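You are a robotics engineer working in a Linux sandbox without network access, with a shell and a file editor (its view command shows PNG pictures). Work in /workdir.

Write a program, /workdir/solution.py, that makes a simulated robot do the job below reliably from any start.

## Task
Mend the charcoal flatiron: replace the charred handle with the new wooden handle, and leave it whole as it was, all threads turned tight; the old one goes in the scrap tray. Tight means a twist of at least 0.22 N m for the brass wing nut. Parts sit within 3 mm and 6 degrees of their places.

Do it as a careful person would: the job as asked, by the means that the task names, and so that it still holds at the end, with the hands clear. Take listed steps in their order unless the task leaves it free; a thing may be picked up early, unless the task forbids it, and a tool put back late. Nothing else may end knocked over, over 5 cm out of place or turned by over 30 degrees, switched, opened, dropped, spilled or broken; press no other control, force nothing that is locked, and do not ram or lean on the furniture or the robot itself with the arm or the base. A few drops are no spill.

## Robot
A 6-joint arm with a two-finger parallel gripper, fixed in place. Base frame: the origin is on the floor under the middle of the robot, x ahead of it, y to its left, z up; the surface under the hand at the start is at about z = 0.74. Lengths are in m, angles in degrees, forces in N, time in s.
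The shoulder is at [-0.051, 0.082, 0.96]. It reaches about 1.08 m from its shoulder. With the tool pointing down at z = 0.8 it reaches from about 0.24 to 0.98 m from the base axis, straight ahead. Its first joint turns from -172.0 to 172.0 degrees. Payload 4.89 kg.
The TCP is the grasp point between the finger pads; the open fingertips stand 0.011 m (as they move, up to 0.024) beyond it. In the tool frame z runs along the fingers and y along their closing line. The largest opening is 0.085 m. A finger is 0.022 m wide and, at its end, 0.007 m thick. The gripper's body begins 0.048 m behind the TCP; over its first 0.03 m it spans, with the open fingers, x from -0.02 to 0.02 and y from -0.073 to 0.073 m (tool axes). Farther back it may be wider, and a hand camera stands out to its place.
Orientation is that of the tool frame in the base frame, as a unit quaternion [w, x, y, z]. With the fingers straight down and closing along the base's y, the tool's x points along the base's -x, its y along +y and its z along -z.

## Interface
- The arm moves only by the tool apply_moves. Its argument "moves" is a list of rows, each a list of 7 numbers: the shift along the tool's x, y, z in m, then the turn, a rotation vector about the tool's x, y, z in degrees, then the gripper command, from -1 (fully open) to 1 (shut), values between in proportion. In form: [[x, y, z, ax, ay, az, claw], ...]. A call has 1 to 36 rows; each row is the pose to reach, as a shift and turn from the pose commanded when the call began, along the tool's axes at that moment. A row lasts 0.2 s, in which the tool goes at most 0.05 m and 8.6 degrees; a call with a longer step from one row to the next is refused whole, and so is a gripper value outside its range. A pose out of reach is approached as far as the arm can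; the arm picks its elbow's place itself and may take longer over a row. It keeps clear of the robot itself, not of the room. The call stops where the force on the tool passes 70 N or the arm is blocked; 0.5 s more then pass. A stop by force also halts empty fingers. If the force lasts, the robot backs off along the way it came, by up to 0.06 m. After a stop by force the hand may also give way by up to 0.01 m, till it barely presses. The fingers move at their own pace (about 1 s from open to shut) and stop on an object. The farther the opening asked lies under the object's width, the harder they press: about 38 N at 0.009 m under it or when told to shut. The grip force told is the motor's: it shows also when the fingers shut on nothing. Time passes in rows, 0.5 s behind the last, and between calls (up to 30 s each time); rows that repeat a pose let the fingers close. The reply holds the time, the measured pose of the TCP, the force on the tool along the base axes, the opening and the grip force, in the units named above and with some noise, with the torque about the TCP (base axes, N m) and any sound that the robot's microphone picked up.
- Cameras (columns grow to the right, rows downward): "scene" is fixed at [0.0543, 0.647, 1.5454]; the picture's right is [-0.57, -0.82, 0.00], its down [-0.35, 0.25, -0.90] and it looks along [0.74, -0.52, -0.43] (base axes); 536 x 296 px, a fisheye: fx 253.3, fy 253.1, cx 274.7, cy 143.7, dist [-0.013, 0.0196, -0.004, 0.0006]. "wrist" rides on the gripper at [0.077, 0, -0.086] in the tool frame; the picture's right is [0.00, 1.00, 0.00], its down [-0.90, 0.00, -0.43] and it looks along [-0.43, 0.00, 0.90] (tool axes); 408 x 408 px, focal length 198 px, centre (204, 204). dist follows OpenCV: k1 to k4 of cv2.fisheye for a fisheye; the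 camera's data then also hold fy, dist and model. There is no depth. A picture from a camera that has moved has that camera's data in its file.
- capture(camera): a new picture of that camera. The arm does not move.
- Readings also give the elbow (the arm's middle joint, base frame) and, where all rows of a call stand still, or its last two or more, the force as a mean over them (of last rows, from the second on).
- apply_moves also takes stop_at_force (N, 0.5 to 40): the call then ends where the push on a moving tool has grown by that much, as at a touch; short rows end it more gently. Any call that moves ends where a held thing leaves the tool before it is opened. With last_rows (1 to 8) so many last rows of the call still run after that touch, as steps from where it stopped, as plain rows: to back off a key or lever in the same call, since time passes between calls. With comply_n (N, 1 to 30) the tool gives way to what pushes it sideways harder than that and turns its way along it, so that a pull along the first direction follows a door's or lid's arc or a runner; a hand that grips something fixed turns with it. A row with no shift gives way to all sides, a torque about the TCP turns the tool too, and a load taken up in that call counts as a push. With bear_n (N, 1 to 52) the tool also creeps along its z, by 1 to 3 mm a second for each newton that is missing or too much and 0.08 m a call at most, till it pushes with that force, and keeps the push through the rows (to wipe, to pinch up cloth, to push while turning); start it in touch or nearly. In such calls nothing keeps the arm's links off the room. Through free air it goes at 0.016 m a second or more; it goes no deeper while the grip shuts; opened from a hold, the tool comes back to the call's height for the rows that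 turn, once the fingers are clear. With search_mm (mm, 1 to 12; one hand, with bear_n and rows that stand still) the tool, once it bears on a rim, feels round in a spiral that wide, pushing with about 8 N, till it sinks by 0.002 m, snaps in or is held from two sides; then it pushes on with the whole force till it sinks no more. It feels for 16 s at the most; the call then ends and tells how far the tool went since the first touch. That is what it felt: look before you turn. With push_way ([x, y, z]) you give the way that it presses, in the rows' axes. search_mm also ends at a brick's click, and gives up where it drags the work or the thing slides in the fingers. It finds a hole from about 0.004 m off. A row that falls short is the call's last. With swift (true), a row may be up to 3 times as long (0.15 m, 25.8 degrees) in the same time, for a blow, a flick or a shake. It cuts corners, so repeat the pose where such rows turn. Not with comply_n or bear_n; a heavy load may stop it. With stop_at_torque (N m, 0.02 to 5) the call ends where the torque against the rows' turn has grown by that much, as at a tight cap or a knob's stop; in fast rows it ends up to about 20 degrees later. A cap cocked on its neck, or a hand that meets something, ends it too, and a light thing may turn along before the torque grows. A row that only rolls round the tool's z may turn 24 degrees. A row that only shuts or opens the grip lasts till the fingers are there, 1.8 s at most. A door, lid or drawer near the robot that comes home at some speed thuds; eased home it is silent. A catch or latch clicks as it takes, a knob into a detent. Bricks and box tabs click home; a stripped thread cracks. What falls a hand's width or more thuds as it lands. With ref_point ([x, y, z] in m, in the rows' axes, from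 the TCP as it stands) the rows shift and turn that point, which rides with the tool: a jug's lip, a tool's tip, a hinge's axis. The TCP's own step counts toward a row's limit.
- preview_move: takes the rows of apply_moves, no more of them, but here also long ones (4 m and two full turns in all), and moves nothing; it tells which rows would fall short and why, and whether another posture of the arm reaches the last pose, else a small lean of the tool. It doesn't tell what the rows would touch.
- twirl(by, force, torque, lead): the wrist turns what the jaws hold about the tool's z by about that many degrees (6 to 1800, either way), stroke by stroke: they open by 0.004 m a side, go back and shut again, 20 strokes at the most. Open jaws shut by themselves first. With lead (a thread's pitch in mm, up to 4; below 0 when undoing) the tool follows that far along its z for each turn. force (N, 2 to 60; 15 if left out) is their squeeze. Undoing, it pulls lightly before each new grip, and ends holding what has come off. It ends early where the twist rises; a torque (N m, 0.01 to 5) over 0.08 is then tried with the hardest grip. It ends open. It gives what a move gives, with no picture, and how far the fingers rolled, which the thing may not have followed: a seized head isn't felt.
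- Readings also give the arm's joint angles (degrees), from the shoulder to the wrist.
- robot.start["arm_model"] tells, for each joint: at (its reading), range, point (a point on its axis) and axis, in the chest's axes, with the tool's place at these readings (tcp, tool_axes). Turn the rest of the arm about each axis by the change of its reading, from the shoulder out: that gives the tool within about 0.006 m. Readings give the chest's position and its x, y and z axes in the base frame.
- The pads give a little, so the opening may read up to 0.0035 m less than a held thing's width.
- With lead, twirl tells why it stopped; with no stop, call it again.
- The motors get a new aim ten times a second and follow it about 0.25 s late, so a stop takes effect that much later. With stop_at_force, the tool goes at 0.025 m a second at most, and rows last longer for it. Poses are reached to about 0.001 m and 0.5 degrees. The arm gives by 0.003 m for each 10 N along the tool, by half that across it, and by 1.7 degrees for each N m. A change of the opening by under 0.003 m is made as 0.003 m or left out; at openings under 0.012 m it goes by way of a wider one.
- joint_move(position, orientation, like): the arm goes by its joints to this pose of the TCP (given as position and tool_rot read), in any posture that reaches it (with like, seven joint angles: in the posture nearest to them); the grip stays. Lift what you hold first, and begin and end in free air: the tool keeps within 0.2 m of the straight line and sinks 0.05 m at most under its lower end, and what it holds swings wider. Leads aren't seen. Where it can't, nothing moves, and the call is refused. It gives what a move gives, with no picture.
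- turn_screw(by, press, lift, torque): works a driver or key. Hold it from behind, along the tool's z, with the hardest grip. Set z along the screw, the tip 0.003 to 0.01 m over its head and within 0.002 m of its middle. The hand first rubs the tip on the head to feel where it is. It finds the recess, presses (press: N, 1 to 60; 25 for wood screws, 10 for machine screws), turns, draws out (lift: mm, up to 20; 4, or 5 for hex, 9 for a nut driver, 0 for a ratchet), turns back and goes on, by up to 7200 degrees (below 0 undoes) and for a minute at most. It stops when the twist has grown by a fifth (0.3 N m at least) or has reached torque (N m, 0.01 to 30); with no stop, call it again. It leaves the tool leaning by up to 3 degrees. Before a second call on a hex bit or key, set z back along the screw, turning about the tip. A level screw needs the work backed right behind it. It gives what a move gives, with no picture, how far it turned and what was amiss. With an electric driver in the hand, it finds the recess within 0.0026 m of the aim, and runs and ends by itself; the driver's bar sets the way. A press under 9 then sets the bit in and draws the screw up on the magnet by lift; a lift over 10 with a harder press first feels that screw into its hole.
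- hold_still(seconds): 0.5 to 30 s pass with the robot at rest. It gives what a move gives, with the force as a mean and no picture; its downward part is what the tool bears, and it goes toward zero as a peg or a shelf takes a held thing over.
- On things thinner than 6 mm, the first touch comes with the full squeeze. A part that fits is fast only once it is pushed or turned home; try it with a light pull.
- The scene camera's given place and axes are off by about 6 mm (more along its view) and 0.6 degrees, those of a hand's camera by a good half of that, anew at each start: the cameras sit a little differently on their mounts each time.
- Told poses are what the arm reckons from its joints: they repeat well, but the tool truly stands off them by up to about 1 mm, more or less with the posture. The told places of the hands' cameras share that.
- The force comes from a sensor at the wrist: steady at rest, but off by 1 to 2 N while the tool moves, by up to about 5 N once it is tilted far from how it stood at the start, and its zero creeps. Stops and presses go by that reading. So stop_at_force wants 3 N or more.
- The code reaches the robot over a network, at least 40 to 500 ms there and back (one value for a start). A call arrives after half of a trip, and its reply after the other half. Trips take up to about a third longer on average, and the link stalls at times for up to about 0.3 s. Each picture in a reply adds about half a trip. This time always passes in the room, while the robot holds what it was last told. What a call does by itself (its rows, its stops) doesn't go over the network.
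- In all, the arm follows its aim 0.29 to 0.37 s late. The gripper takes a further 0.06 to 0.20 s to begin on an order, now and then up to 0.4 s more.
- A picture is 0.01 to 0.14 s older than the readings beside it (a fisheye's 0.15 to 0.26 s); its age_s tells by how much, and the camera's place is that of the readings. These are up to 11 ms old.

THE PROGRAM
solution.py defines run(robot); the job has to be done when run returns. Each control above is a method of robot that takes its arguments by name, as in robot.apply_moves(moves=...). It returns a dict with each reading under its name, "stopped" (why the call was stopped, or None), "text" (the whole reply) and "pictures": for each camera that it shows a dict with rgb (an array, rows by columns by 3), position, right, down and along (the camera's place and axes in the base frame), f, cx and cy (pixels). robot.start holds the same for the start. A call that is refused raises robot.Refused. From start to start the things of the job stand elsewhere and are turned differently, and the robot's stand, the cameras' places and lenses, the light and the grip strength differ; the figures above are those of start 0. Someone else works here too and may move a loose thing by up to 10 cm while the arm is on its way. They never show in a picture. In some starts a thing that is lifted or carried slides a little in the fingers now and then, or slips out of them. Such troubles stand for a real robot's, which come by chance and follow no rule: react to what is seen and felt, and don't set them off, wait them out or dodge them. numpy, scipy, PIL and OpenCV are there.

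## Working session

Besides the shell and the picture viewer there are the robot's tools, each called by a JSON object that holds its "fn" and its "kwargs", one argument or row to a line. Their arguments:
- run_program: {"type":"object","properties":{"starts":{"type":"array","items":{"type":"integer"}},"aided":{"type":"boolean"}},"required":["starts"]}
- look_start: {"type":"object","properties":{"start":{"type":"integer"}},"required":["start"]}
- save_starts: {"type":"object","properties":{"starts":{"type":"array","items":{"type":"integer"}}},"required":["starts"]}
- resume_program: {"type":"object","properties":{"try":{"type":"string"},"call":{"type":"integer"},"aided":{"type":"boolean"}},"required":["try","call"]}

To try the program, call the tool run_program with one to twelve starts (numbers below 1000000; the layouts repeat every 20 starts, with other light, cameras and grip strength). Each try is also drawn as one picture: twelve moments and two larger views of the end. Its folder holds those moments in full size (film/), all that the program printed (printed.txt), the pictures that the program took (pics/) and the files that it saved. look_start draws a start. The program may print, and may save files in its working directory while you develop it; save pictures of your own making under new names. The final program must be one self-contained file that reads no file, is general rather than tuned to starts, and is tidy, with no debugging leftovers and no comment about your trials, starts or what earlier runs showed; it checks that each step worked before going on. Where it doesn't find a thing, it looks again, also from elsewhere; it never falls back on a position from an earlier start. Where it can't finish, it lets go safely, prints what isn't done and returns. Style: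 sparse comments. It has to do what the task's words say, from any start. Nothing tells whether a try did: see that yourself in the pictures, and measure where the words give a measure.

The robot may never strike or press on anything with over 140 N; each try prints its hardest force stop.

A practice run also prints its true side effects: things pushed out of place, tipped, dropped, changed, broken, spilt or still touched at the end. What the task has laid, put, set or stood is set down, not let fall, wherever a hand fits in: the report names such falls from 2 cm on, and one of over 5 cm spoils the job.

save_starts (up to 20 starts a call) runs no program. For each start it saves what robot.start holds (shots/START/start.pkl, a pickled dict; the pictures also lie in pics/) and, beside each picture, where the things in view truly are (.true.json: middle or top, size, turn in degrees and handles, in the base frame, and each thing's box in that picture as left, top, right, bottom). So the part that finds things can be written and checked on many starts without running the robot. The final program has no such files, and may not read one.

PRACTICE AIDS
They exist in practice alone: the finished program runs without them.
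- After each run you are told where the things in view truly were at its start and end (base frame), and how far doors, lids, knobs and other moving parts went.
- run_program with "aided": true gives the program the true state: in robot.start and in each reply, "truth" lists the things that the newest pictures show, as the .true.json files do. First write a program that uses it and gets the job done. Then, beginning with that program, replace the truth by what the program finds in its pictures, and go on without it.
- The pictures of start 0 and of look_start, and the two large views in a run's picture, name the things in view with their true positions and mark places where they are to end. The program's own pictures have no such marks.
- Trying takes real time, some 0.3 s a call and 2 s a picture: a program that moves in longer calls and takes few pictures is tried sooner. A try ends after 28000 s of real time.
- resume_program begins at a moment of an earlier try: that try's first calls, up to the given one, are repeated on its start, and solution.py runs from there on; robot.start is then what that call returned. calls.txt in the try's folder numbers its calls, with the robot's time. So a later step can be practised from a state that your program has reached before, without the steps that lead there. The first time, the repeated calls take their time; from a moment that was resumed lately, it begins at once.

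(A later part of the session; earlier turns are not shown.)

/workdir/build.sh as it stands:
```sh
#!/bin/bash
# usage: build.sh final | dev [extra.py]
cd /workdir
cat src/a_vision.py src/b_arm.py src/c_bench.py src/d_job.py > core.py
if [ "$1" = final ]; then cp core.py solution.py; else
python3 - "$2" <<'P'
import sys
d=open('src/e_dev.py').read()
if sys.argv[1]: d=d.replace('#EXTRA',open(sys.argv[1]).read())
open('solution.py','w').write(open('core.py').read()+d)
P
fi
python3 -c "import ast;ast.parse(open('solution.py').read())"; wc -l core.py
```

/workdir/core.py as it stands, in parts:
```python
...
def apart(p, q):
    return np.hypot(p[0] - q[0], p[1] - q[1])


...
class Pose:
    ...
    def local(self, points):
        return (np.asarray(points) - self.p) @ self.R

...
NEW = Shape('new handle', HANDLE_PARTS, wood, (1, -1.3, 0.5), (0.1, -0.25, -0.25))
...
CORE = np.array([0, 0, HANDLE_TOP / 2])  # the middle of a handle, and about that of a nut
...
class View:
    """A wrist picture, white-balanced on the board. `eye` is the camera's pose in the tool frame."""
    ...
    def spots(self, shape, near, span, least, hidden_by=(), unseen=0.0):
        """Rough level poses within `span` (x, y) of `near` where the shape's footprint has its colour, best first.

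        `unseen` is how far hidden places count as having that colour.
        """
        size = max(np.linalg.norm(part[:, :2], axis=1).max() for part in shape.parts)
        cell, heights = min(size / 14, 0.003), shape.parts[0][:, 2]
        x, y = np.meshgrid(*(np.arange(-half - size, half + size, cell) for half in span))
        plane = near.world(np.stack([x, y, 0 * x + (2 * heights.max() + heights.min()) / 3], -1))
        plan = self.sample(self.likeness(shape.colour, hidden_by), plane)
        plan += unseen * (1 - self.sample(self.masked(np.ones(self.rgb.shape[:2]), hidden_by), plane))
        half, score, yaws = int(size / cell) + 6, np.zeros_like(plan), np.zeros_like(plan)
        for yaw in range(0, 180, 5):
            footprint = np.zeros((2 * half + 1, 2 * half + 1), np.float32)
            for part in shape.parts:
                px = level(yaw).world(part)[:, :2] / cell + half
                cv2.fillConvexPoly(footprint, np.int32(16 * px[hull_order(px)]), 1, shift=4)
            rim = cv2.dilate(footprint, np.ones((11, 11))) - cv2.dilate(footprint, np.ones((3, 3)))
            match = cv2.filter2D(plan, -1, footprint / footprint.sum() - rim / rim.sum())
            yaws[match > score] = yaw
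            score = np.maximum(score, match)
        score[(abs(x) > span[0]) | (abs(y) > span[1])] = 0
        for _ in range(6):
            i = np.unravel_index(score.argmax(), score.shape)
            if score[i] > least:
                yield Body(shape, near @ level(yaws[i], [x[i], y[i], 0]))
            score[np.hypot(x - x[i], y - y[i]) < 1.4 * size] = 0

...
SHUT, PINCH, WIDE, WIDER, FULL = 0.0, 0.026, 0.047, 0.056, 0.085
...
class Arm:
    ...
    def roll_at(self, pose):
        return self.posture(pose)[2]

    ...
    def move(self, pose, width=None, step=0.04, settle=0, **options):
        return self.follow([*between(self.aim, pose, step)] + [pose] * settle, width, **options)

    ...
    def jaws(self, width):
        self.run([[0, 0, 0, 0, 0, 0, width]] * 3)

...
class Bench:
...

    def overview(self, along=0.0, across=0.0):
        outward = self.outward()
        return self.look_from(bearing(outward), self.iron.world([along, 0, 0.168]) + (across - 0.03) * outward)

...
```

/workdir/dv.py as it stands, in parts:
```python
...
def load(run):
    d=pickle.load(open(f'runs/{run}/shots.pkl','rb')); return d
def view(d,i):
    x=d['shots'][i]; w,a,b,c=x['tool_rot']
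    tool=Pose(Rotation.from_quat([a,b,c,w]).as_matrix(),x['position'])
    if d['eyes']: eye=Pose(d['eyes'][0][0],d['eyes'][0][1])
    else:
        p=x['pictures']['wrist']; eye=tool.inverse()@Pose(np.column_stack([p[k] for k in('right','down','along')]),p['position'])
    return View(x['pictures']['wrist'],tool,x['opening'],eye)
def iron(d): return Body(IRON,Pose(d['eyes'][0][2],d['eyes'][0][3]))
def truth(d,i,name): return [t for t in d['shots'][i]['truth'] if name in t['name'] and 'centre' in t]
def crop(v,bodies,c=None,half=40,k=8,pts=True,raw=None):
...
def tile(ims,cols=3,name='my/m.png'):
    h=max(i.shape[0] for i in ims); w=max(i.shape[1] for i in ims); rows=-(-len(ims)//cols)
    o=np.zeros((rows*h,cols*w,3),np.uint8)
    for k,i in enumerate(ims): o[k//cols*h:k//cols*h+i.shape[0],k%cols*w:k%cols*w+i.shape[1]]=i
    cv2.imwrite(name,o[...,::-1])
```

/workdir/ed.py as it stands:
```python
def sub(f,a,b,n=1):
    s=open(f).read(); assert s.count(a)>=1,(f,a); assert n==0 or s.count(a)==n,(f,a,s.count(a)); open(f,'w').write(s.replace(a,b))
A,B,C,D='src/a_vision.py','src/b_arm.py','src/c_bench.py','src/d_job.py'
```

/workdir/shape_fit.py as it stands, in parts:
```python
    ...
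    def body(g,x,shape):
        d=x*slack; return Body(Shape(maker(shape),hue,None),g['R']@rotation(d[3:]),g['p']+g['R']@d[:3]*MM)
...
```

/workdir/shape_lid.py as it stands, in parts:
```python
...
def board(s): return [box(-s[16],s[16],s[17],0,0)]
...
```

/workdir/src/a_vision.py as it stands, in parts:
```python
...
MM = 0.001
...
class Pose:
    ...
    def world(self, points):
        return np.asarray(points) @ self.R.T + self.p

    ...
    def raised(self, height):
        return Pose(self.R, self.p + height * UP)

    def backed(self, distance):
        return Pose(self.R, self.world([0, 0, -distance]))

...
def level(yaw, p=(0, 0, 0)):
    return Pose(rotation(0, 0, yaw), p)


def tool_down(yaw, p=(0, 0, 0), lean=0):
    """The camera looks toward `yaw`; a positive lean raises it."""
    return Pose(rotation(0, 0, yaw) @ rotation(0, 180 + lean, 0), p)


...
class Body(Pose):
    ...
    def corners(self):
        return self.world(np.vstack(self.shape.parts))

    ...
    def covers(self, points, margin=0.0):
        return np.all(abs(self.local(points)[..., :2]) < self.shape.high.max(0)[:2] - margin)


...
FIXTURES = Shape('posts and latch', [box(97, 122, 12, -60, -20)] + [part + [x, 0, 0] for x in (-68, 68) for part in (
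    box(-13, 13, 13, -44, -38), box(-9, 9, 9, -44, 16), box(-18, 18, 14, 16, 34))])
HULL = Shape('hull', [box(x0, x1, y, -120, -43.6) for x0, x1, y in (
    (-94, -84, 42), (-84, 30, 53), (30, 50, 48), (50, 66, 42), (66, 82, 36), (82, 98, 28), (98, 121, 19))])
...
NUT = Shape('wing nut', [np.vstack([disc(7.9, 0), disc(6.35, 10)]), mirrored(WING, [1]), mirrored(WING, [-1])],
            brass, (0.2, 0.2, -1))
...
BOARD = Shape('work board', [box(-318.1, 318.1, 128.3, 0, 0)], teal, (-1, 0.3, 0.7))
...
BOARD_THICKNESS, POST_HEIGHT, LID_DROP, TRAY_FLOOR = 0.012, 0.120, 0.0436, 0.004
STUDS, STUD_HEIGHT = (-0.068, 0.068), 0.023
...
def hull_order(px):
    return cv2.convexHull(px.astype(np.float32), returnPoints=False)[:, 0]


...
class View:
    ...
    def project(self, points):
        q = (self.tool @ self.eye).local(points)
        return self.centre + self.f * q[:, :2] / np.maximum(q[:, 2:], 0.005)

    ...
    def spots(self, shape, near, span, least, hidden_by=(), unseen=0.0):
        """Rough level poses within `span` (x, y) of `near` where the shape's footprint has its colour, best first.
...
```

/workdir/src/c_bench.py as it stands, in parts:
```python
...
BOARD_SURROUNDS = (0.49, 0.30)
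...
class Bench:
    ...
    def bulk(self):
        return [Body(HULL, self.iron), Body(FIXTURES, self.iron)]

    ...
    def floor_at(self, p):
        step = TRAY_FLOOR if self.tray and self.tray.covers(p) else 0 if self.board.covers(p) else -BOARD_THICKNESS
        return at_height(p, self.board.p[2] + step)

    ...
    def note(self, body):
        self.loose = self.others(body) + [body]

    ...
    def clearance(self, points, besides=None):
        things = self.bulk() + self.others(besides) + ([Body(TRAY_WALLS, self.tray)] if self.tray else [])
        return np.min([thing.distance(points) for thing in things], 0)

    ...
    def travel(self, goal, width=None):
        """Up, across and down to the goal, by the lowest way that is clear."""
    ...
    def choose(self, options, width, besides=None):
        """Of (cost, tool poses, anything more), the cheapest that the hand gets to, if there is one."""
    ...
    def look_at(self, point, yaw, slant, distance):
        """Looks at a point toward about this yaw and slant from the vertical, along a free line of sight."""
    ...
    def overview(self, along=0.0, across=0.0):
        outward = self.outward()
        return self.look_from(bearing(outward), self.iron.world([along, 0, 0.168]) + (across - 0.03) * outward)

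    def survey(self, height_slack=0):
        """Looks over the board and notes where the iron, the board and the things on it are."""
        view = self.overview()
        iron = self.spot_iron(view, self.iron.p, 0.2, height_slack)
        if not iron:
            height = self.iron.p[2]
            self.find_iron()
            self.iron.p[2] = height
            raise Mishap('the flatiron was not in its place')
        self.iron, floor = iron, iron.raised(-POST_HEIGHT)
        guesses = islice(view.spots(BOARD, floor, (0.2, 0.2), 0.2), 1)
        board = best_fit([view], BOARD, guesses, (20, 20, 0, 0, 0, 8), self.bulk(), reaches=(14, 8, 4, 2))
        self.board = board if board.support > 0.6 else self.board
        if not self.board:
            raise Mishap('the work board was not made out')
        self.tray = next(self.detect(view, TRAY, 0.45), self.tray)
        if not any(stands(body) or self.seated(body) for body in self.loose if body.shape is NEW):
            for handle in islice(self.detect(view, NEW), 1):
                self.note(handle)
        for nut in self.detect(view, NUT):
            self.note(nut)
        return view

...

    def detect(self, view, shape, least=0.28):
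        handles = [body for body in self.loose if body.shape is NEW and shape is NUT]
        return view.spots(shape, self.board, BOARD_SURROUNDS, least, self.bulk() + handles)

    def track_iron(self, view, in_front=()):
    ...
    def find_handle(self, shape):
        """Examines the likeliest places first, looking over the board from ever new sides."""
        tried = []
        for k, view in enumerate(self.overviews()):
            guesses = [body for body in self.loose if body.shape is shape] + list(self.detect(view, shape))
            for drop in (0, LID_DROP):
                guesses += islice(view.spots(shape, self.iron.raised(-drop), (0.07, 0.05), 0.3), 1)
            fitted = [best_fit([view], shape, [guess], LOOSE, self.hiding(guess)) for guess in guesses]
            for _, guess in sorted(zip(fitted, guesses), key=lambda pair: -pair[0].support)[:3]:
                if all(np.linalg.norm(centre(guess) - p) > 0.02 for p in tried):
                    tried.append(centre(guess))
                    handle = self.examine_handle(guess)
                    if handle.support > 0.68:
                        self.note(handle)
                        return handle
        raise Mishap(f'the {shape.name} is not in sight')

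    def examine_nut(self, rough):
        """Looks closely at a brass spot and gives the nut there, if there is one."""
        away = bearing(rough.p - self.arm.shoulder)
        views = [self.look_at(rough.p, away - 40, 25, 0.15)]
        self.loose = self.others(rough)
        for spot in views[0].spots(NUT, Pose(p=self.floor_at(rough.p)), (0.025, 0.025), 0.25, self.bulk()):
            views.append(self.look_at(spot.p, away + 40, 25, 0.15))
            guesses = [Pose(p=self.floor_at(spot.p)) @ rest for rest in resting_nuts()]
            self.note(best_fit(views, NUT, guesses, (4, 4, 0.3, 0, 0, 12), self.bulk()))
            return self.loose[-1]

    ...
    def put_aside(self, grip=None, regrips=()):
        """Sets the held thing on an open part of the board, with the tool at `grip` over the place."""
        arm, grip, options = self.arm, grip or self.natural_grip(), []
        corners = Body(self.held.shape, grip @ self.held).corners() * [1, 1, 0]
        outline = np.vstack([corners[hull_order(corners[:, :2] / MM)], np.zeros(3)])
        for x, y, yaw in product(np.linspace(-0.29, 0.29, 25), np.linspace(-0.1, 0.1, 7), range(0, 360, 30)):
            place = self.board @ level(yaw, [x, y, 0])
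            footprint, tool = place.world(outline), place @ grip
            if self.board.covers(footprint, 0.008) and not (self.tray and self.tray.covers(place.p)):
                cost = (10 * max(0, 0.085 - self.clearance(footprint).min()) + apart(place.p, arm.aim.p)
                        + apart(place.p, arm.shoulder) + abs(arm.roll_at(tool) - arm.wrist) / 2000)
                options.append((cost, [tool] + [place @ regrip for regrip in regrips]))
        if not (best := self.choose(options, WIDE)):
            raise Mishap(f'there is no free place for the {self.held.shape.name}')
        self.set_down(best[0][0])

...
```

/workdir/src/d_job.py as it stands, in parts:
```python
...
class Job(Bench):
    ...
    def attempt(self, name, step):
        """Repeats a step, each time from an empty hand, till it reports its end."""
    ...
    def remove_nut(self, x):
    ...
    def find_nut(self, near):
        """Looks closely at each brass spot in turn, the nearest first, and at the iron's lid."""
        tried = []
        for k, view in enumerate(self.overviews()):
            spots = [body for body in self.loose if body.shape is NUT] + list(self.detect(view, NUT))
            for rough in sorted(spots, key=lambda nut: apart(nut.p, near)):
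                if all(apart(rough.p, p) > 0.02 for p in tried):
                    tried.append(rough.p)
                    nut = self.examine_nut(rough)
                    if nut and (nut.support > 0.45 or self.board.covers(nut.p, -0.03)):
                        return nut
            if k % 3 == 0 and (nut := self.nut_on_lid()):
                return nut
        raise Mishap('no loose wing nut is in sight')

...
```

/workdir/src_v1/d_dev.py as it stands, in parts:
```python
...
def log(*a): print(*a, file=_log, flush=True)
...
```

```bash
cd /workdir && cat > t_n.py <<'E'
from dv import *
d=load('019_start43'); I=iron(d); ims=[]
B=Body(BOARD,level(0,[.37,.645,I.p[2]-.12]))
for i in range(52,59):
    v=view(d,i); print(i,[np.round(np.array(t['centre'])*1000) for t in truth(d,i,'nut')],[np.round(b.p*1000) for b in v.spots(NUT,B,BOARD_SURROUNDS,.28,[Body(HULL,I),Body(FIXTURES,I)])])
    ims.append(np.uint8(np.clip(v.rgb,0,255)))
tile(ims,4)
E
python3 t_n.py
```

```text
52 [array([ 80., 546., 761.]), array([444., 655., 897.])] [array([ 89., 556., 752.])]
53 [array([150., 547., 761.])] [array([147., 547., 752.])]
54 [array([150., 547., 761.])] []
55 [array([150., 547., 761.])] []
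56 [array([444., 655., 897.])] []
57 [array([444., 655., 897.])] []
58 [array([150., 547., 761.]), array([444., 655., 897.])] [array([155., 547., 752.])]
```

View /workdir/my/m.png

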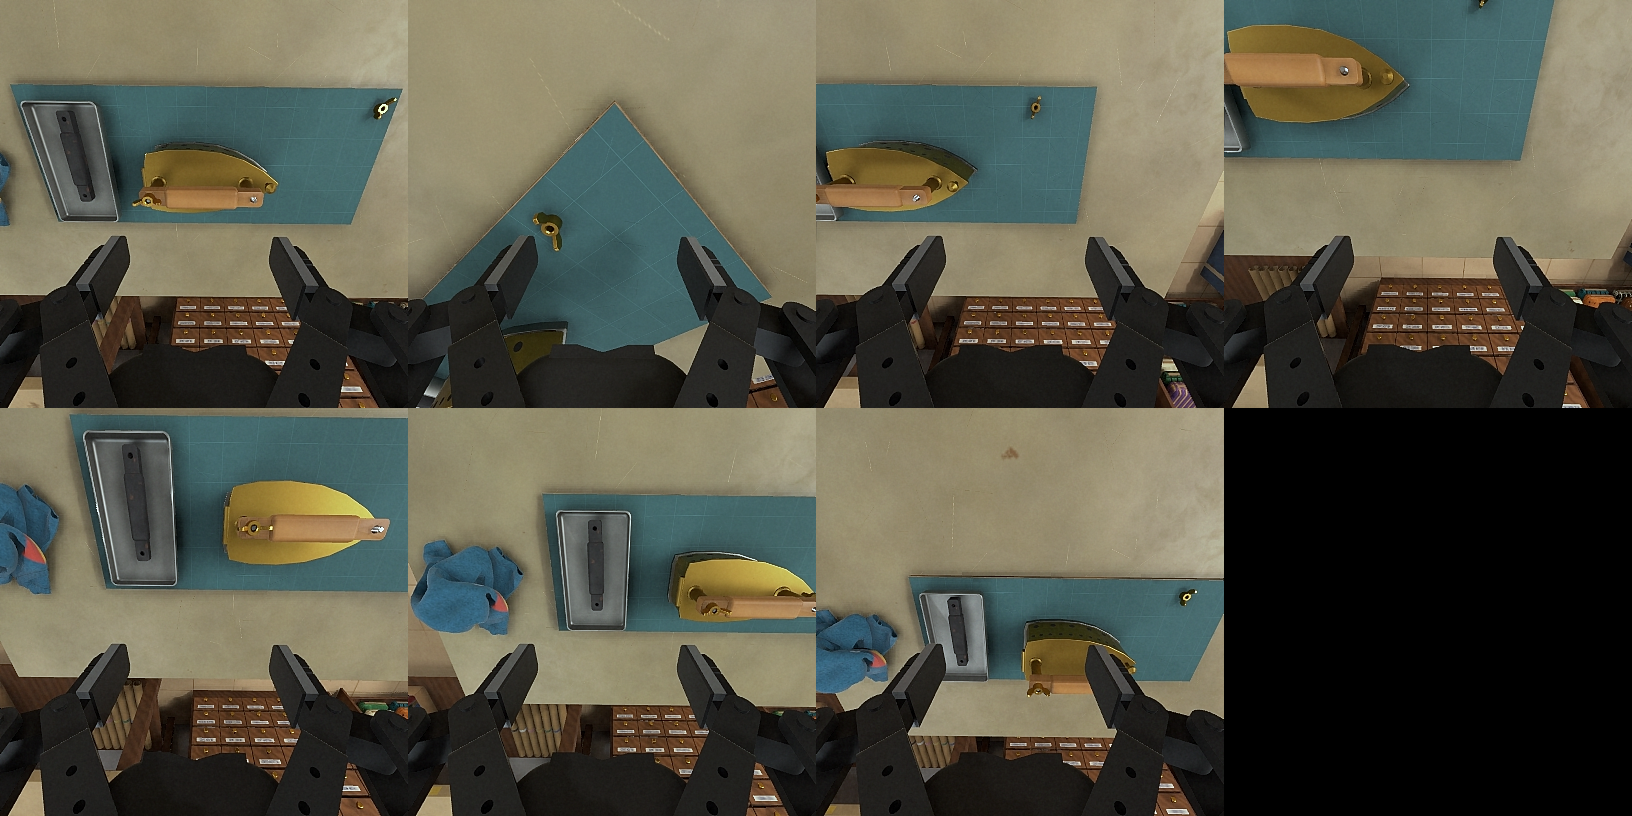

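```bash
cd /workdir && cat > t_n2.py <<'E'
from dv import *
import glob,core,re
src=open('core.py').read()
# scores through a patched copy
ns={}; exec(src.replace("yield Body(shape, near @ level(yaws[i], [x[i], y[i], 0]))","yield Body(shape, near @ level(yaws[i], [x[i], y[i], 0])),score[i]"),ns)
View.spots=ns['View'].spots
T=[];F=[]
for r in sorted(glob.glob('runs/01[79]_*')):
    r=r[5:]
    try: d=load(r); I=iron(d)
    except Exception: continue
    B=Body(BOARD,I@Pose(p=[0.006,0.01*np.sign((I.R[:,1])@(-I.p)),-.12]))
    for i,x in enumerate(d['shots']):
        if 'overview' not in x['tag'] or not x['truth'] or i%2: continue
        v=view(d,i); nuts=[t for t in truth(d,i,'nut') if t['centre'][2]<.8]
        hs=[Body(NEW,level(t['yaw'],np.array(t['centre'])-CORE)) for t in truth(d,i,'new')]
        S=list(v.spots(NUT,B,BOARD_SURROUNDS,.08,[Body(HULL,I),Body(FIXTURES,I)]+hs))
        for t in nuts: T.append((max([s for b,s in S if apart(b.p,t['centre'])<.02],default=0),r,i))
        F+=[(s,r,i,np.round(I.local(b.p)*1000)) for b,s in S if all(apart(b.p,t['centre'])>.02 for t in nuts)]
    del d
print(len(T),[(round(float(s),2),r[4:],i) for s,r,i in sorted(T)[:30]])
print(len(F)); 
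for f in sorted(F,key=lambda f:-f[0])[:25]: print(round(float(f[0]),2),*f[1:])
E
time python3 t_n2.py
```

```text
123 [(0.0, 'start46', 58), (0.0, 'start46', 74), (0.0, 'start46', 100), (0.0, 'start46', 122), (0.0, 'start47', 24), (0.08, 'start47', 12), (0.08, 'start47', 28), (0.18, 'start46', 106), (0.18, 'start47', 38), (0.19, 'start46', 64), (0.2, 'start46', 106), (0.2, 'start46', 64), (0.22, 'start47', 52), (0.22, 'start47', 24), (0.22, 'start46', 120), (0.23, 'start47', 36), (0.23, 'start48', 40), (0.24, 'start47', 50), (0.24, 'start48', 38), (0.25, 'start49', 82), (0.25, 'start43', 54), (0.25, 'start47', 28), (0.25, 'start46', 72), (0.25, 'start49', 22), (0.25, 'start46', 80), (0.26, 'start49', 80), (0.26, 'start49', 50), (0.26, 'start49', 60), (0.26, 'start49', 66), (0.27, 'start49', 36)]
44
0.17 019_start49 36 [-410.  -56. -120.]
0.17 019_start49 80 [-410.  -52. -120.]
0.16 019_start49 92 [-410.  -53. -120.]
0.16 019_start47 24 [-414.  -52. -120.]
0.15 019_start47 28 [-413.  -53. -120.]
0.14 019_start40 32 [-412.  -56. -120.]
0.14 019_start49 66 [-412.  -55. -120.]
0.13 019_start47 12 [-414.  -55. -120.]
0.13 019_start47 36 [-412.  -53. -120.]
0.13 019_start43 36 [ 316.  126. -120.]
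0.13 019_start47 38 [-412.  -53. -120.]
0.13 019_start47 50 [-412.  -53. -120.]
0.13 019_start49 60 [-409.  -55. -120.]
0.12 019_start43 58 [ 231.   85. -120.]
0.12 019_start49 66 [ 311.   94. -120.]
0.12 019_start49 42 [ 315.   99. -120.]
0.12 019_start40 20 [-412.  -55. -120.]
0.11 019_start47 62 [-414.  -52. -120.]
0.11 017_start25 2 [-409.  -59. -120.]
0.11 019_start49 2 [-408.  -57. -120.]
0.11 019_start43 58 [ 245.  119. -120.]
0.11 019_start49 82 [-410.  -53. -120.]
0.11 019_start49 50 [-410.  -53. -120.]
0.11 019_start49 22 [-409.  -57. -120.]
0.11 019_start43 2 [-410.  -57. -120.]
real	0m49.978s
user	1m0.288s
sys	0m0.600s
```

```bash
cd /workdir && cat > t_n.py <<'E'
from dv import *
ims=[]
for r,i in (('47',12),('47',24),('46',58),('46',74),('46',106),('47',38)):
    d=load('019_start'+r); v=view(d,i); im=np.uint8(np.clip(v.rgb,0,255)).copy()
    for t in truth(d,i,'nut'): cv2.circle(im,tuple(np.int32(v.project(np.array([t['centre']]))[0])),20,(255,0,0),1); print(r,i,t['centre'],t['tilt'])
    ims.append(im)
tile(ims,3)
E
python3 t_n.py
```

```text
47 12 [0.408, 0.705, 0.897] 0
47 12 [0.258, 0.541, 0.749] 0
47 24 [0.18, 0.596, 0.761] 0
47 24 [0.258, 0.541, 0.749] 0
46 58 [0.556, 0.275, 0.761] 0
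46 58 [0.556, 0.177, 0.761] 0
46 74 [0.556, 0.275, 0.761] 0
46 74 [0.556, 0.177, 0.761] 0
46 106 [0.556, 0.275, 0.761] 0
46 106 [0.556, 0.177, 0.761] 0
47 38 [0.18, 0.596, 0.761] 0
47 38 [0.258, 0.541, 0.749] 0
```

View /workdir/my/m.png

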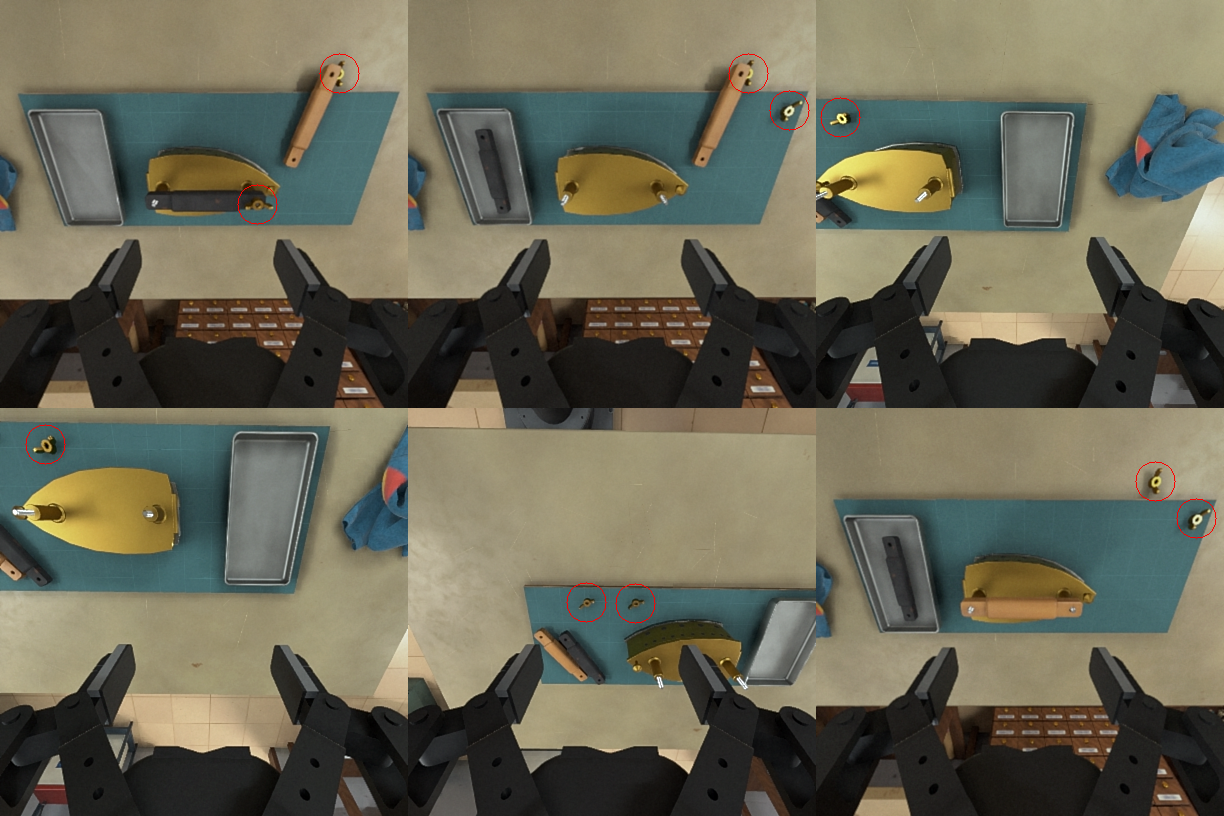

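```bash
cd /workdir && python3 - <<'E'
from ed import *
sub(C,"        for nut in self.detect(view, NUT):\n            self.note(nut)","        for nut in self.detect(view, NUT, 0.18):\n            self.note(nut)")
sub(D,"+ list(self.detect(view, NUT))","+ list(self.detect(view, NUT, 0.15))")
sub(C,"if handle.support > 0.68:","if handle.support > (0.6 if k else 0.68):")
sub(C,'''        for spot in views[0].spots(NUT, Pose(p=self.floor_at(rough.p)), (0.025, 0.025), 0.25, self.bulk()):
''','''        spots = views[0].spots(NUT, Pose(p=self.floor_at(rough.p)), (0.11, 0.11), 0.2, self.screens_of_nuts())
        for spot in sorted(spots, key=lambda spot: apart(spot.p, rough.p)):
''')
sub(C,'''    def detect(self, view, shape, least=0.28):
        handles = [body for body in self.loose if body.shape is NEW and shape is NUT]
        return view.spots(shape, self.board, BOARD_SURROUNDS, least, self.bulk() + handles)
''','''    def brassy(self):
        """The things that could be mistaken for a nut."""
        return self.bulk() + [body for body in self.loose if body.shape is NEW]

    def detect(self, view, shape, least=0.28):
        return view.spots(shape, self.board, BOARD_SURROUNDS, least, self.brassy() if shape is NUT else self.bulk())
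''')
sub(C,"self.screens_of_nuts()","self.brassy()")
sub(C,'''        outline = np.vstack([corners[hull_order(corners[:, :2] / MM)], np.zeros(3)])
''','''        outline = np.vstack([corners[hull_order(corners[:, :2] / MM)] * share for share in (1, 0.7, 0.35, 0)])
''')
sub(C,'''            if self.board.covers(footprint, 0.008) and not (self.tray and self.tray.covers(place.p)):
                cost = (10 * max(0, 0.085 - self.clearance(footprint).min()) + apart(place.p, arm.aim.p)
                        + apart(place.p, arm.shoulder) + abs(arm.roll_at(tool) - arm.wrist) / 2000)
''','''            free = self.board.covers(footprint, 0.008) and not (self.tray and self.tray.covers(place.p))
            if free and (room := self.clearance(footprint).min()) > 0.015:
                cost = (10 * max(0, 0.085 - room) + apart(place.p, arm.aim.p) + apart(place.p, arm.shoulder)
                        + abs(arm.roll_at(tool) - arm.wrist) / 2000)
''')
E
cat > x_lid.py <<'E'
def main(job):
    arm = job.arm
    seed = int(arm.robot.start['pictures']['wrist']['rgb'].sum()); rng = np.random.default_rng(seed)
    job.attempt('find', job.find_iron); job.attempt('cal', job.calibrate)
    for x in STUDS:
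        def drop(*a):
            low = x > 0 or rng.random() < .4
            for _ in range(200):
                if low:
                    q = np.array([rng.uniform(-.07, .07), rng.choice([-1, 1]) * rng.uniform(.025, .04), -LID_DROP + .035 + rng.uniform(0, .015)])
                    tool = tool_down(job.iron.yaw + rng.choice([-90, 90]), job.iron.world(q), rng.uniform(-25, 40))
                else:
                    q = np.array([x + rng.uniform(-.03, .03), rng.uniform(-.04, .04), .085 + rng.uniform(0, .03)])
                    tool = tool_down(rng.uniform(0, 360), job.iron.world(q))
                held, job.held = job.held, None
                ok = job.choose([(0, [tool])], WIDE); job.held = held
                if ok: break
            job.travel(tool.backed(.05).raised(.03)); arm.move(tool.backed(.05)); arm.move(tool, step=.01, stop_at_force=5)
            job.held = None; arm.jaws(WIDE); arm.move(tool.backed(.06), step=.02); log('==== DROP', low, np.round(q * 1000))
        job.put_aside = drop
        job.attempt('rm', lambda: job.remove_nut(x))
        def shots():
            job.overview()
            for yaw in (60, 120, -60, -120):
                job.look_at(job.iron.world([0, 0, -LID_DROP]), job.iron.yaw + yaw, 30, 0.2)
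            log('==== NUTS', [(np.round(job.iron.local(t['centre']) * 1000), t['tilt']) for t in _truth[0] if 'nut' in t['name']])
            return True
        job.attempt('shots', shots)
E
./build.sh dev x_lid.py
```

```text
1336 core.py
```

{"fn": "run_program", "kwargs": {
  "starts": [50,51,52,53,54,55,56,57,58,59,61,65],
  "aided": true
}}

```text
start 50: the program ran to its end; ended at 383 s after 173 calls; force stops 0; side effects: none; picture: runs/020_start50/film.png
truly, at the start (base frame, m): new wooden handle middle [0.156, 0.701, 0.762], turned -55.0 degrees; charred handle middle [0.426, 0.655, 0.882], turned 0.0 degrees; scrap top [0.655, 0.65, 0.756], turned 0.0 degrees
truly, at the end (base frame, m): new wooden handle middle [0.156, 0.701, 0.762], turned -55.0 degrees; charred handle middle [0.426, 0.655, 0.882], turned 0.0 degrees; scrap top [0.655, 0.65, 0.756], turned 0.0 degrees; charcoal flatiron middle [0.413, 0.655, 0.823], turned 0.0 degrees; teal work board middle [0.42, 0.645, 0.746], turned 0.0 degrees; scrap tray middle [0.655, 0.65, 0.764], turned 0.0 degrees
t 382.4

start 51: the program ran to its end; ended at 382 s after 173 calls; force stops 0; side effects: none; picture: runs/020_start51/film.png
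truly, at the start (base frame, m): new wooden handle middle [0.012, 0.747, 0.762], turned 50.0 degrees; brass wing nut middle [0.208, 0.705, 0.897], turned 0.0 degrees; brass wing nut middle [0.344, 0.705, 0.897], turned 0.0 degrees; charred handle middle [0.276, 0.705, 0.882], turned 0.0 degrees; scrap top [0.505, 0.7, 0.756], turned 0.0 degrees
truly, at the end (base frame, m): new wooden handle middle [0.012, 0.747, 0.762], turned 50.0 degrees; charred handle middle [0.276, 0.705, 0.882], turned 0.0 degrees; scrap top [0.505, 0.7, 0.756], turned 0.0 degrees; charcoal flatiron middle [0.263, 0.705, 0.823], turned 0.0 degrees; teal work board middle [0.27, 0.695, 0.746], turned 0.0 degrees; scrap tray middle [0.505, 0.7, 0.764], turned 0.0 degrees
t 381.9

start 52: the program ran to its end; ended at 450 s after 175 calls; force stops 0; side effects: none; picture: runs/020_start52/film.png
truly, at the start (base frame, m): new wooden handle middle [0.189, 0.608, 0.762], turned -44.0 degrees; brass wing nut middle [0.408, 0.655, 0.897], turned 0.0 degrees; brass wing nut middle [0.544, 0.655, 0.897], turned 0.0 degrees; charred handle middle [0.476, 0.655, 0.882], turned 0.0 degrees; scrap top [0.705, 0.65, 0.756], turned 0.0 degrees
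truly, at the end (base frame, m): new wooden handle middle [0.189, 0.608, 0.762], turned -44.0 degrees; brass wing nut middle [0.493, 0.633, 0.839], turned 179.0 degrees; charred handle middle [0.477, 0.655, 0.882], turned 0.0 degrees; scrap top [0.705, 0.65, 0.756], turned 0.0 degrees; charcoal flatiron middle [0.463, 0.655, 0.823], turned 0.0 degrees; teal work board middle [0.47, 0.645, 0.746], turned 0.0 degrees; scrap tray middle [0.705, 0.65, 0.764], turned 0.0 degrees
t 449.6

start 53: the program ran to its end; ended at 398 s after 177 calls; force stops 0; side effects: none; picture: runs/020_start53/film.png
truly, at the start (base frame, m): new wooden handle middle [0.098, 0.683, 0.762], turned 28.0 degrees; charred handle middle [0.376, 0.655, 0.882], turned 0.0 degrees; scrap top [0.605, 0.65, 0.756], turned 0.0 degrees
truly, at the end (base frame, m): new wooden handle middle [0.098, 0.683, 0.762], turned 28.0 degrees; brass wing nut middle [0.417, 0.633, 0.839], turned -159.0 degrees; charred handle middle [0.376, 0.655, 0.882], turned 0.0 degrees; scrap top [0.605, 0.65, 0.756], turned 0.0 degrees; charcoal flatiron middle [0.363, 0.655, 0.823], turned 0.0 degrees; teal work board middle [0.37, 0.645, 0.746], turned 0.0 degrees; scrap tray middle [0.605, 0.65, 0.764], turned 0.0 degrees
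t 398.0

start 54: the program ran to its end; ended at 368 s after 173 calls; force stops 0; side effects: none; picture: runs/020_start54/film.png
truly, at the start (base frame, m): new wooden handle middle [0.103, 0.769, 0.762], turned 12.0 degrees; brass wing nut middle [0.308, 0.705, 0.897], turned 0.0 degrees; charred handle middle [0.376, 0.705, 0.882], turned 0.0 degrees; scrap top [0.605, 0.7, 0.756], turned 0.0 degrees; charcoal flatiron middle [0.363, 0.705, 0.823], turned 0.0 degrees; teal work board middle [0.37, 0.695, 0.746], turned 0.0 degrees
truly, at the end (base frame, m): new wooden handle middle [0.103, 0.769, 0.762], turned 12.0 degrees; brass wing nut middle [0.439, 0.668, 0.839], turned -43.0 degrees; brass wing nut middle [0.458, 0.666, 0.839], turned -67.0 degrees; charred handle middle [0.377, 0.705, 0.882], turned 0.0 degrees; scrap top [0.605, 0.7, 0.756], turned 0.0 degrees; charcoal flatiron middle [0.363, 0.705, 0.823], turned 0.0 degrees; teal work board middle [0.37, 0.695, 0.746], turned 0.0 degrees; scrap tray middle [0.605, 0.7, 0.764], turned 0.0 degrees
t 368.1

start 55: the program ran to its end; ended at 380 s after 172 calls; force stops 0; side effects: none; picture: runs/020_start55/film.png
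truly, at the start (base frame, m): new wooden handle middle [0.601, 0.046, 0.762], turned 112.0 degrees; brass wing nut middle [0.645, 0.208, 0.897], turned 90.0 degrees; brass wing nut middle [0.645, 0.344, 0.897], turned 90.0 degrees; charred handle middle [0.645, 0.276, 0.882], turned 90.0 degrees; scrap top [0.65, 0.505, 0.756], turned 90.0 degrees; charcoal flatiron middle [0.645, 0.262, 0.823], turned 90.0 degrees; teal work board middle [0.655, 0.27, 0.746], turned 90.0 degrees
truly, at the end (base frame, m): new wooden handle middle [0.601, 0.046, 0.762], turned 112.0 degrees; brass wing nut middle [0.663, 0.275, 0.839], turned 94.0 degrees; brass wing nut middle [0.683, 0.34, 0.839], turned -96.0 degrees; charred handle middle [0.645, 0.275, 0.882], turned 90.0 degrees; scrap top [0.65, 0.505, 0.756], turned 90.0 degrees; charcoal flatiron middle [0.645, 0.263, 0.823], turned 90.0 degrees; teal work board middle [0.655, 0.27, 0.746], turned 90.0 degrees; scrap tray middle [0.65, 0.505, 0.764], turned 90.0 degrees
t 379.5

start 56: the program ran to its end; ended at 390 s after 175 calls; force stops 0; side effects: none; picture: runs/020_start56/film.png
truly, at the start (base frame, m): new wooden handle middle [0.687, 0.066, 0.762], turned 115.0 degrees; brass wing nut middle [0.645, 0.308, 0.897], turned 90.0 degrees; brass wing nut middle [0.645, 0.444, 0.897], turned 90.0 degrees; charred handle middle [0.645, 0.376, 0.882], turned 90.0 degrees; scrap top [0.65, 0.605, 0.756], turned 90.0 degrees
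truly, at the end (base frame, m): new wooden handle middle [0.687, 0.066, 0.762], turned 115.0 degrees; brass wing nut middle [0.684, 0.427, 0.839], turned -91.0 degrees; brass wing nut middle [0.608, 0.362, 0.839], turned -90.0 degrees; charred handle middle [0.645, 0.376, 0.882], turned 90.0 degrees; scrap top [0.65, 0.605, 0.756], turned 90.0 degrees; charcoal flatiron middle [0.645, 0.362, 0.823], turned 90.0 degrees; teal work board middle [0.655, 0.37, 0.746], turned 90.0 degrees; scrap tray middle [0.65, 0.605, 0.764], turned 90.0 degrees
t 390.0

start 57: the program ran to its end; ended at 380 s after 173 calls; force stops 0; side effects: none; picture: runs/020_start57/film.png
truly, at the start (base frame, m): new wooden handle middle [0.037, 0.662, 0.762], turned 102.0 degrees; brass wing nut middle [0.208, 0.705, 0.897], turned 0.0 degrees; brass wing nut middle [0.344, 0.705, 0.897], turned 0.0 degrees; charred handle middle [0.276, 0.705, 0.882], turned 0.0 degrees; scrap top [0.505, 0.7, 0.756], turned 0.0 degrees
truly, at the end (base frame, m): new wooden handle middle [0.037, 0.662, 0.762], turned 102.0 degrees; brass wing nut middle [0.231, 0.719, 0.839], turned -178.0 degrees; brass wing nut middle [0.214, 0.606, 0.759], turned -57.0 degrees; charred handle middle [0.277, 0.705, 0.882], turned 0.0 degrees; scrap top [0.505, 0.7, 0.756], turned 0.0 degrees; charcoal flatiron middle [0.263, 0.705, 0.823], turned 0.0 degrees; teal work board middle [0.27, 0.695, 0.746], turned 0.0 degrees; scrap tray middle [0.505, 0.7, 0.764], turned 0.0 degrees
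t 379.5

start 58: the program ran to its end; ended at 397 s after 176 calls; force stops 0; side effects: none; picture: runs/020_start58/film.png
truly, at the start (base frame, m): new wooden handle middle [0.212, 0.681, 0.762], turned 124.0 degrees; brass wing nut middle [0.544, 0.705, 0.897], turned 0.0 degrees; charred handle middle [0.476, 0.705, 0.882], turned 0.0 degrees; scrap top [0.705, 0.7, 0.756], turned 0.0 degrees
truly, at the end (base frame, m): new wooden handle middle [0.212, 0.681, 0.762], turned 124.0 degrees; brass wing nut middle [0.423, 0.688, 0.839], turned 177.0 degrees; brass wing nut middle [0.53, 0.67, 0.839], turned 174.0 degrees; charred handle middle [0.476, 0.705, 0.882], turned 0.0 degrees; scrap top [0.705, 0.7, 0.756], turned 0.0 degrees; charcoal flatiron middle [0.463, 0.705, 0.823], turned 0.0 degrees; teal work board middle [0.47, 0.695, 0.746], turned 0.0 degrees; scrap tray middle [0.705, 0.7, 0.764], turned 0.0 degrees
t 396.8

start 59: the program ran to its end; ended at 441 s after 174 calls; force stops 0; side effects: none; picture: runs/020_start59/film.png
truly, at the start (base frame, m): new wooden handle middle [0.108, 0.741, 0.762], turned -53.0 degrees; brass wing nut middle [0.308, 0.705, 0.897], turned 0.0 degrees; brass wing nut middle [0.444, 0.705, 0.897], turned 0.0 degrees; charred handle middle [0.376, 0.705, 0.882], turned 0.0 degrees; scrap top [0.605, 0.7, 0.756], turned 0.0 degrees
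truly, at the end (base frame, m): new wooden handle middle [0.108, 0.741, 0.762], turned -53.0 degrees; brass wing nut middle [0.384, 0.658, 0.839], turned 172.0 degrees; brass wing nut middle [0.429, 0.688, 0.839], turned 180.0 degrees; charred handle middle [0.376, 0.705, 0.882], turned 0.0 degrees; scrap top [0.605, 0.7, 0.756], turned 0.0 degrees; charcoal flatiron middle [0.363, 0.705, 0.823], turned 0.0 degrees; teal work board middle [0.37, 0.695, 0.746], turned 0.0 degrees; scrap tray middle [0.605, 0.7, 0.764], turned 0.0 degrees
t 440.8

start 61: the program ran to its end; ended at 403 s after 175 calls; force stops 0; side effects: none; picture: runs/020_start61/film.png
truly, at the start (base frame, m): new wooden handle middle [0.143, -0.736, 0.762], turned -45.0 degrees; charred handle middle [0.376, -0.645, 0.882], turned 0.0 degrees; scrap top [0.605, -0.65, 0.756], turned 0.0 degrees
truly, at the end (base frame, m): new wooden handle middle [0.143, -0.736, 0.762], turned -45.0 degrees; brass wing nut middle [0.411, -0.672, 0.839], turned 157.0 degrees; brass wing nut middle [0.438, -0.676, 0.839], turned -58.0 degrees; charred handle middle [0.377, -0.646, 0.882], turned 0.0 degrees; scrap top [0.605, -0.65, 0.756], turned 0.0 degrees; charcoal flatiron middle [0.363, -0.645, 0.823], turned 0.0 degrees; teal work board middle [0.37, -0.655, 0.746], turned 0.0 degrees; scrap tray middle [0.605, -0.65, 0.764], turned 0.0 degrees
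t 402.3

start 65: the program ran to its end; ended at 442 s after 175 calls; force stops 0; side effects: none; picture: runs/020_start65/film.png
truly, at the start (base frame, m): new wooden handle middle [0.069, 0.74, 0.762], turned -135.0 degrees; brass wing nut middle [0.258, 0.755, 0.897], turned 0.0 degrees; brass wing nut middle [0.394, 0.755, 0.897], turned 0.0 degrees; charred handle middle [0.326, 0.755, 0.882], turned 0.0 degrees; scrap top [0.555, 0.75, 0.756], turned 0.0 degrees
truly, at the end (base frame, m): new wooden handle middle [0.069, 0.74, 0.762], turned -135.0 degrees; brass wing nut middle [0.355, 0.724, 0.839], turned 174.0 degrees; brass wing nut middle [0.281, 0.739, 0.839], turned 180.0 degrees; charred handle middle [0.326, 0.755, 0.882], turned 0.0 degrees; scrap top [0.555, 0.75, 0.756], turned 0.0 degrees; charcoal flatiron middle [0.313, 0.755, 0.823], turned 0.0 degrees; teal work board middle [0.32, 0.745, 0.746], turned 0.0 degrees; scrap tray middle [0.555, 0.75, 0.764], turned 0.0 degrees
t 441.9
```

```bash
cd /workdir && grep -h "====" runs/020_*/log.txt | sed 's/array//g' | cut -c1-140; cat > t_lid.py <<'E'
from dv import *
ims=[]
for s in (50,52,54,56,59,61):
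    d=load(f'020_start{s}'); n=len(d['shots']); I=iron(d)
    for i in (n-5,n-4,n-3,n-2):
        v=view(d,i); ims.append(crop(v,[],c=v.project(I.world([[0.01,0,-.04]]))[0],half=130,k=1) if 0 else cv2.resize(crop(v,[],c=v.project(I.world([[0.01,0,-.04]]))[0],half=125,k=2),(400,400),interpolation=cv2.INTER_AREA)[50:350])
tile(ims,4)
E
python3 t_lid.py
```

```text
==== DROP True [ 61. -39.   4.]
==== NUTS [(([68., -1., 26.]), 0)]
==== DROP True [ 14. -37.  -7.]
==== NUTS []
==== DROP False [-48. -33. 103.]
==== NUTS [(([68.,  0., 26.]), 0), (([-48., -33., -32.]), 0)]
==== DROP True [ 45. -39.  -5.]
==== NUTS [(([ 45., -32., -32.]), 0), (([-48., -33., -32.]), 0)]
==== DROP False [-49.  24. 101.]
==== NUTS [(([69., -1., 25.]), 0), (([-113.,    5., -111.]), 0)]
==== DROP True [-18.  29.   6.]
==== NUTS [(([-16.,  22., -33.]), 0), (([-113.,    5., -111.]), 0)]
==== DROP False [-40.  22. 102.]
==== NUTS [(([69., -1., 26.]), 0), (([-40.,  22., -32.]), 0)]
==== DROP True [-50. -37.   4.]
==== NUTS [(([-40.,  22., -32.]), 0)]
==== DROP False [-81.  39. 106.]
==== NUTS [(([69., -1., 26.]), 0), (([-81.,  39., -32.]), 0)]
==== DROP True [-66.  32.   3.]
==== NUTS [(([-62.,  37., -32.]), 0), (([-81.,  39., -32.]), 0)]
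==== DROP False [-64.  37. 110.]
==== NUTS [(([68.,  0., 26.]), 0), (([-64.,  38., -32.]), 0)]
==== DROP True [ 1. 26.  3.]
==== NUTS [(([  0.,  18., -32.]), 0), (([-65.,  39., -32.]), 0)]
==== DROP True [ 15. -39.  -2.]
==== NUTS [(([68.,  0., 26.]), 0), (([ 14., -37., -32.]), 0)]
==== DROP True [-51.  39.  -1.]
==== NUTS [(([-51.,  40., -32.]), 0), (([ 13., -36., -32.]), 0)]
==== DROP False [-39.  17. 106.]
==== NUTS [(([68., -0., 25.]), 0), (([  64.,   99., -113.]), 97)]
==== DROP True [ 46. -26.   2.]
==== NUTS [(([ 45., -14., -33.]), 0), (([  63.,   99., -113.]), 97)]
==== DROP True [-53.  39.  -5.]
==== NUTS [(([68., -1., 26.]), 0), (([-54.,  34., -32.]), 0)]
==== DROP True [51. 32. -3.]
==== NUTS [(([ 53.,  16., -32.]), 0), (([-54.,  35., -32.]), 0)]
==== DROP True [-53.  33.  -0.]
==== NUTS [(([69., -1., 25.]), 0), (([-52.,  16., -33.]), 0)]
==== DROP True [-8. 38.  2.]
==== NUTS [(([ -7.,  47., -33.]), 0), (([-52.,  17., -33.]), 0)]
==== DROP False [-61.  31. 106.]
==== NUTS [(([69.,  1., 26.]), 0), (([-60.,  32., -32.]), 0)]
==== DROP True [-36.  32.  -1.]
==== NUTS [(([-35.,  28., -32.]), 0), (([-62.,  32., -32.]), 0)]
==== DROP True [44. 25. -4.]
==== NUTS [(([69., -1., 25.]), 0), (([ 46.,  15., -33.]), 0)]
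==== DROP True [-26.  40.  -8.]
==== NUTS [(([-28.,  31., -33.]), 0), (([ 46.,  15., -33.]), 0)]
```

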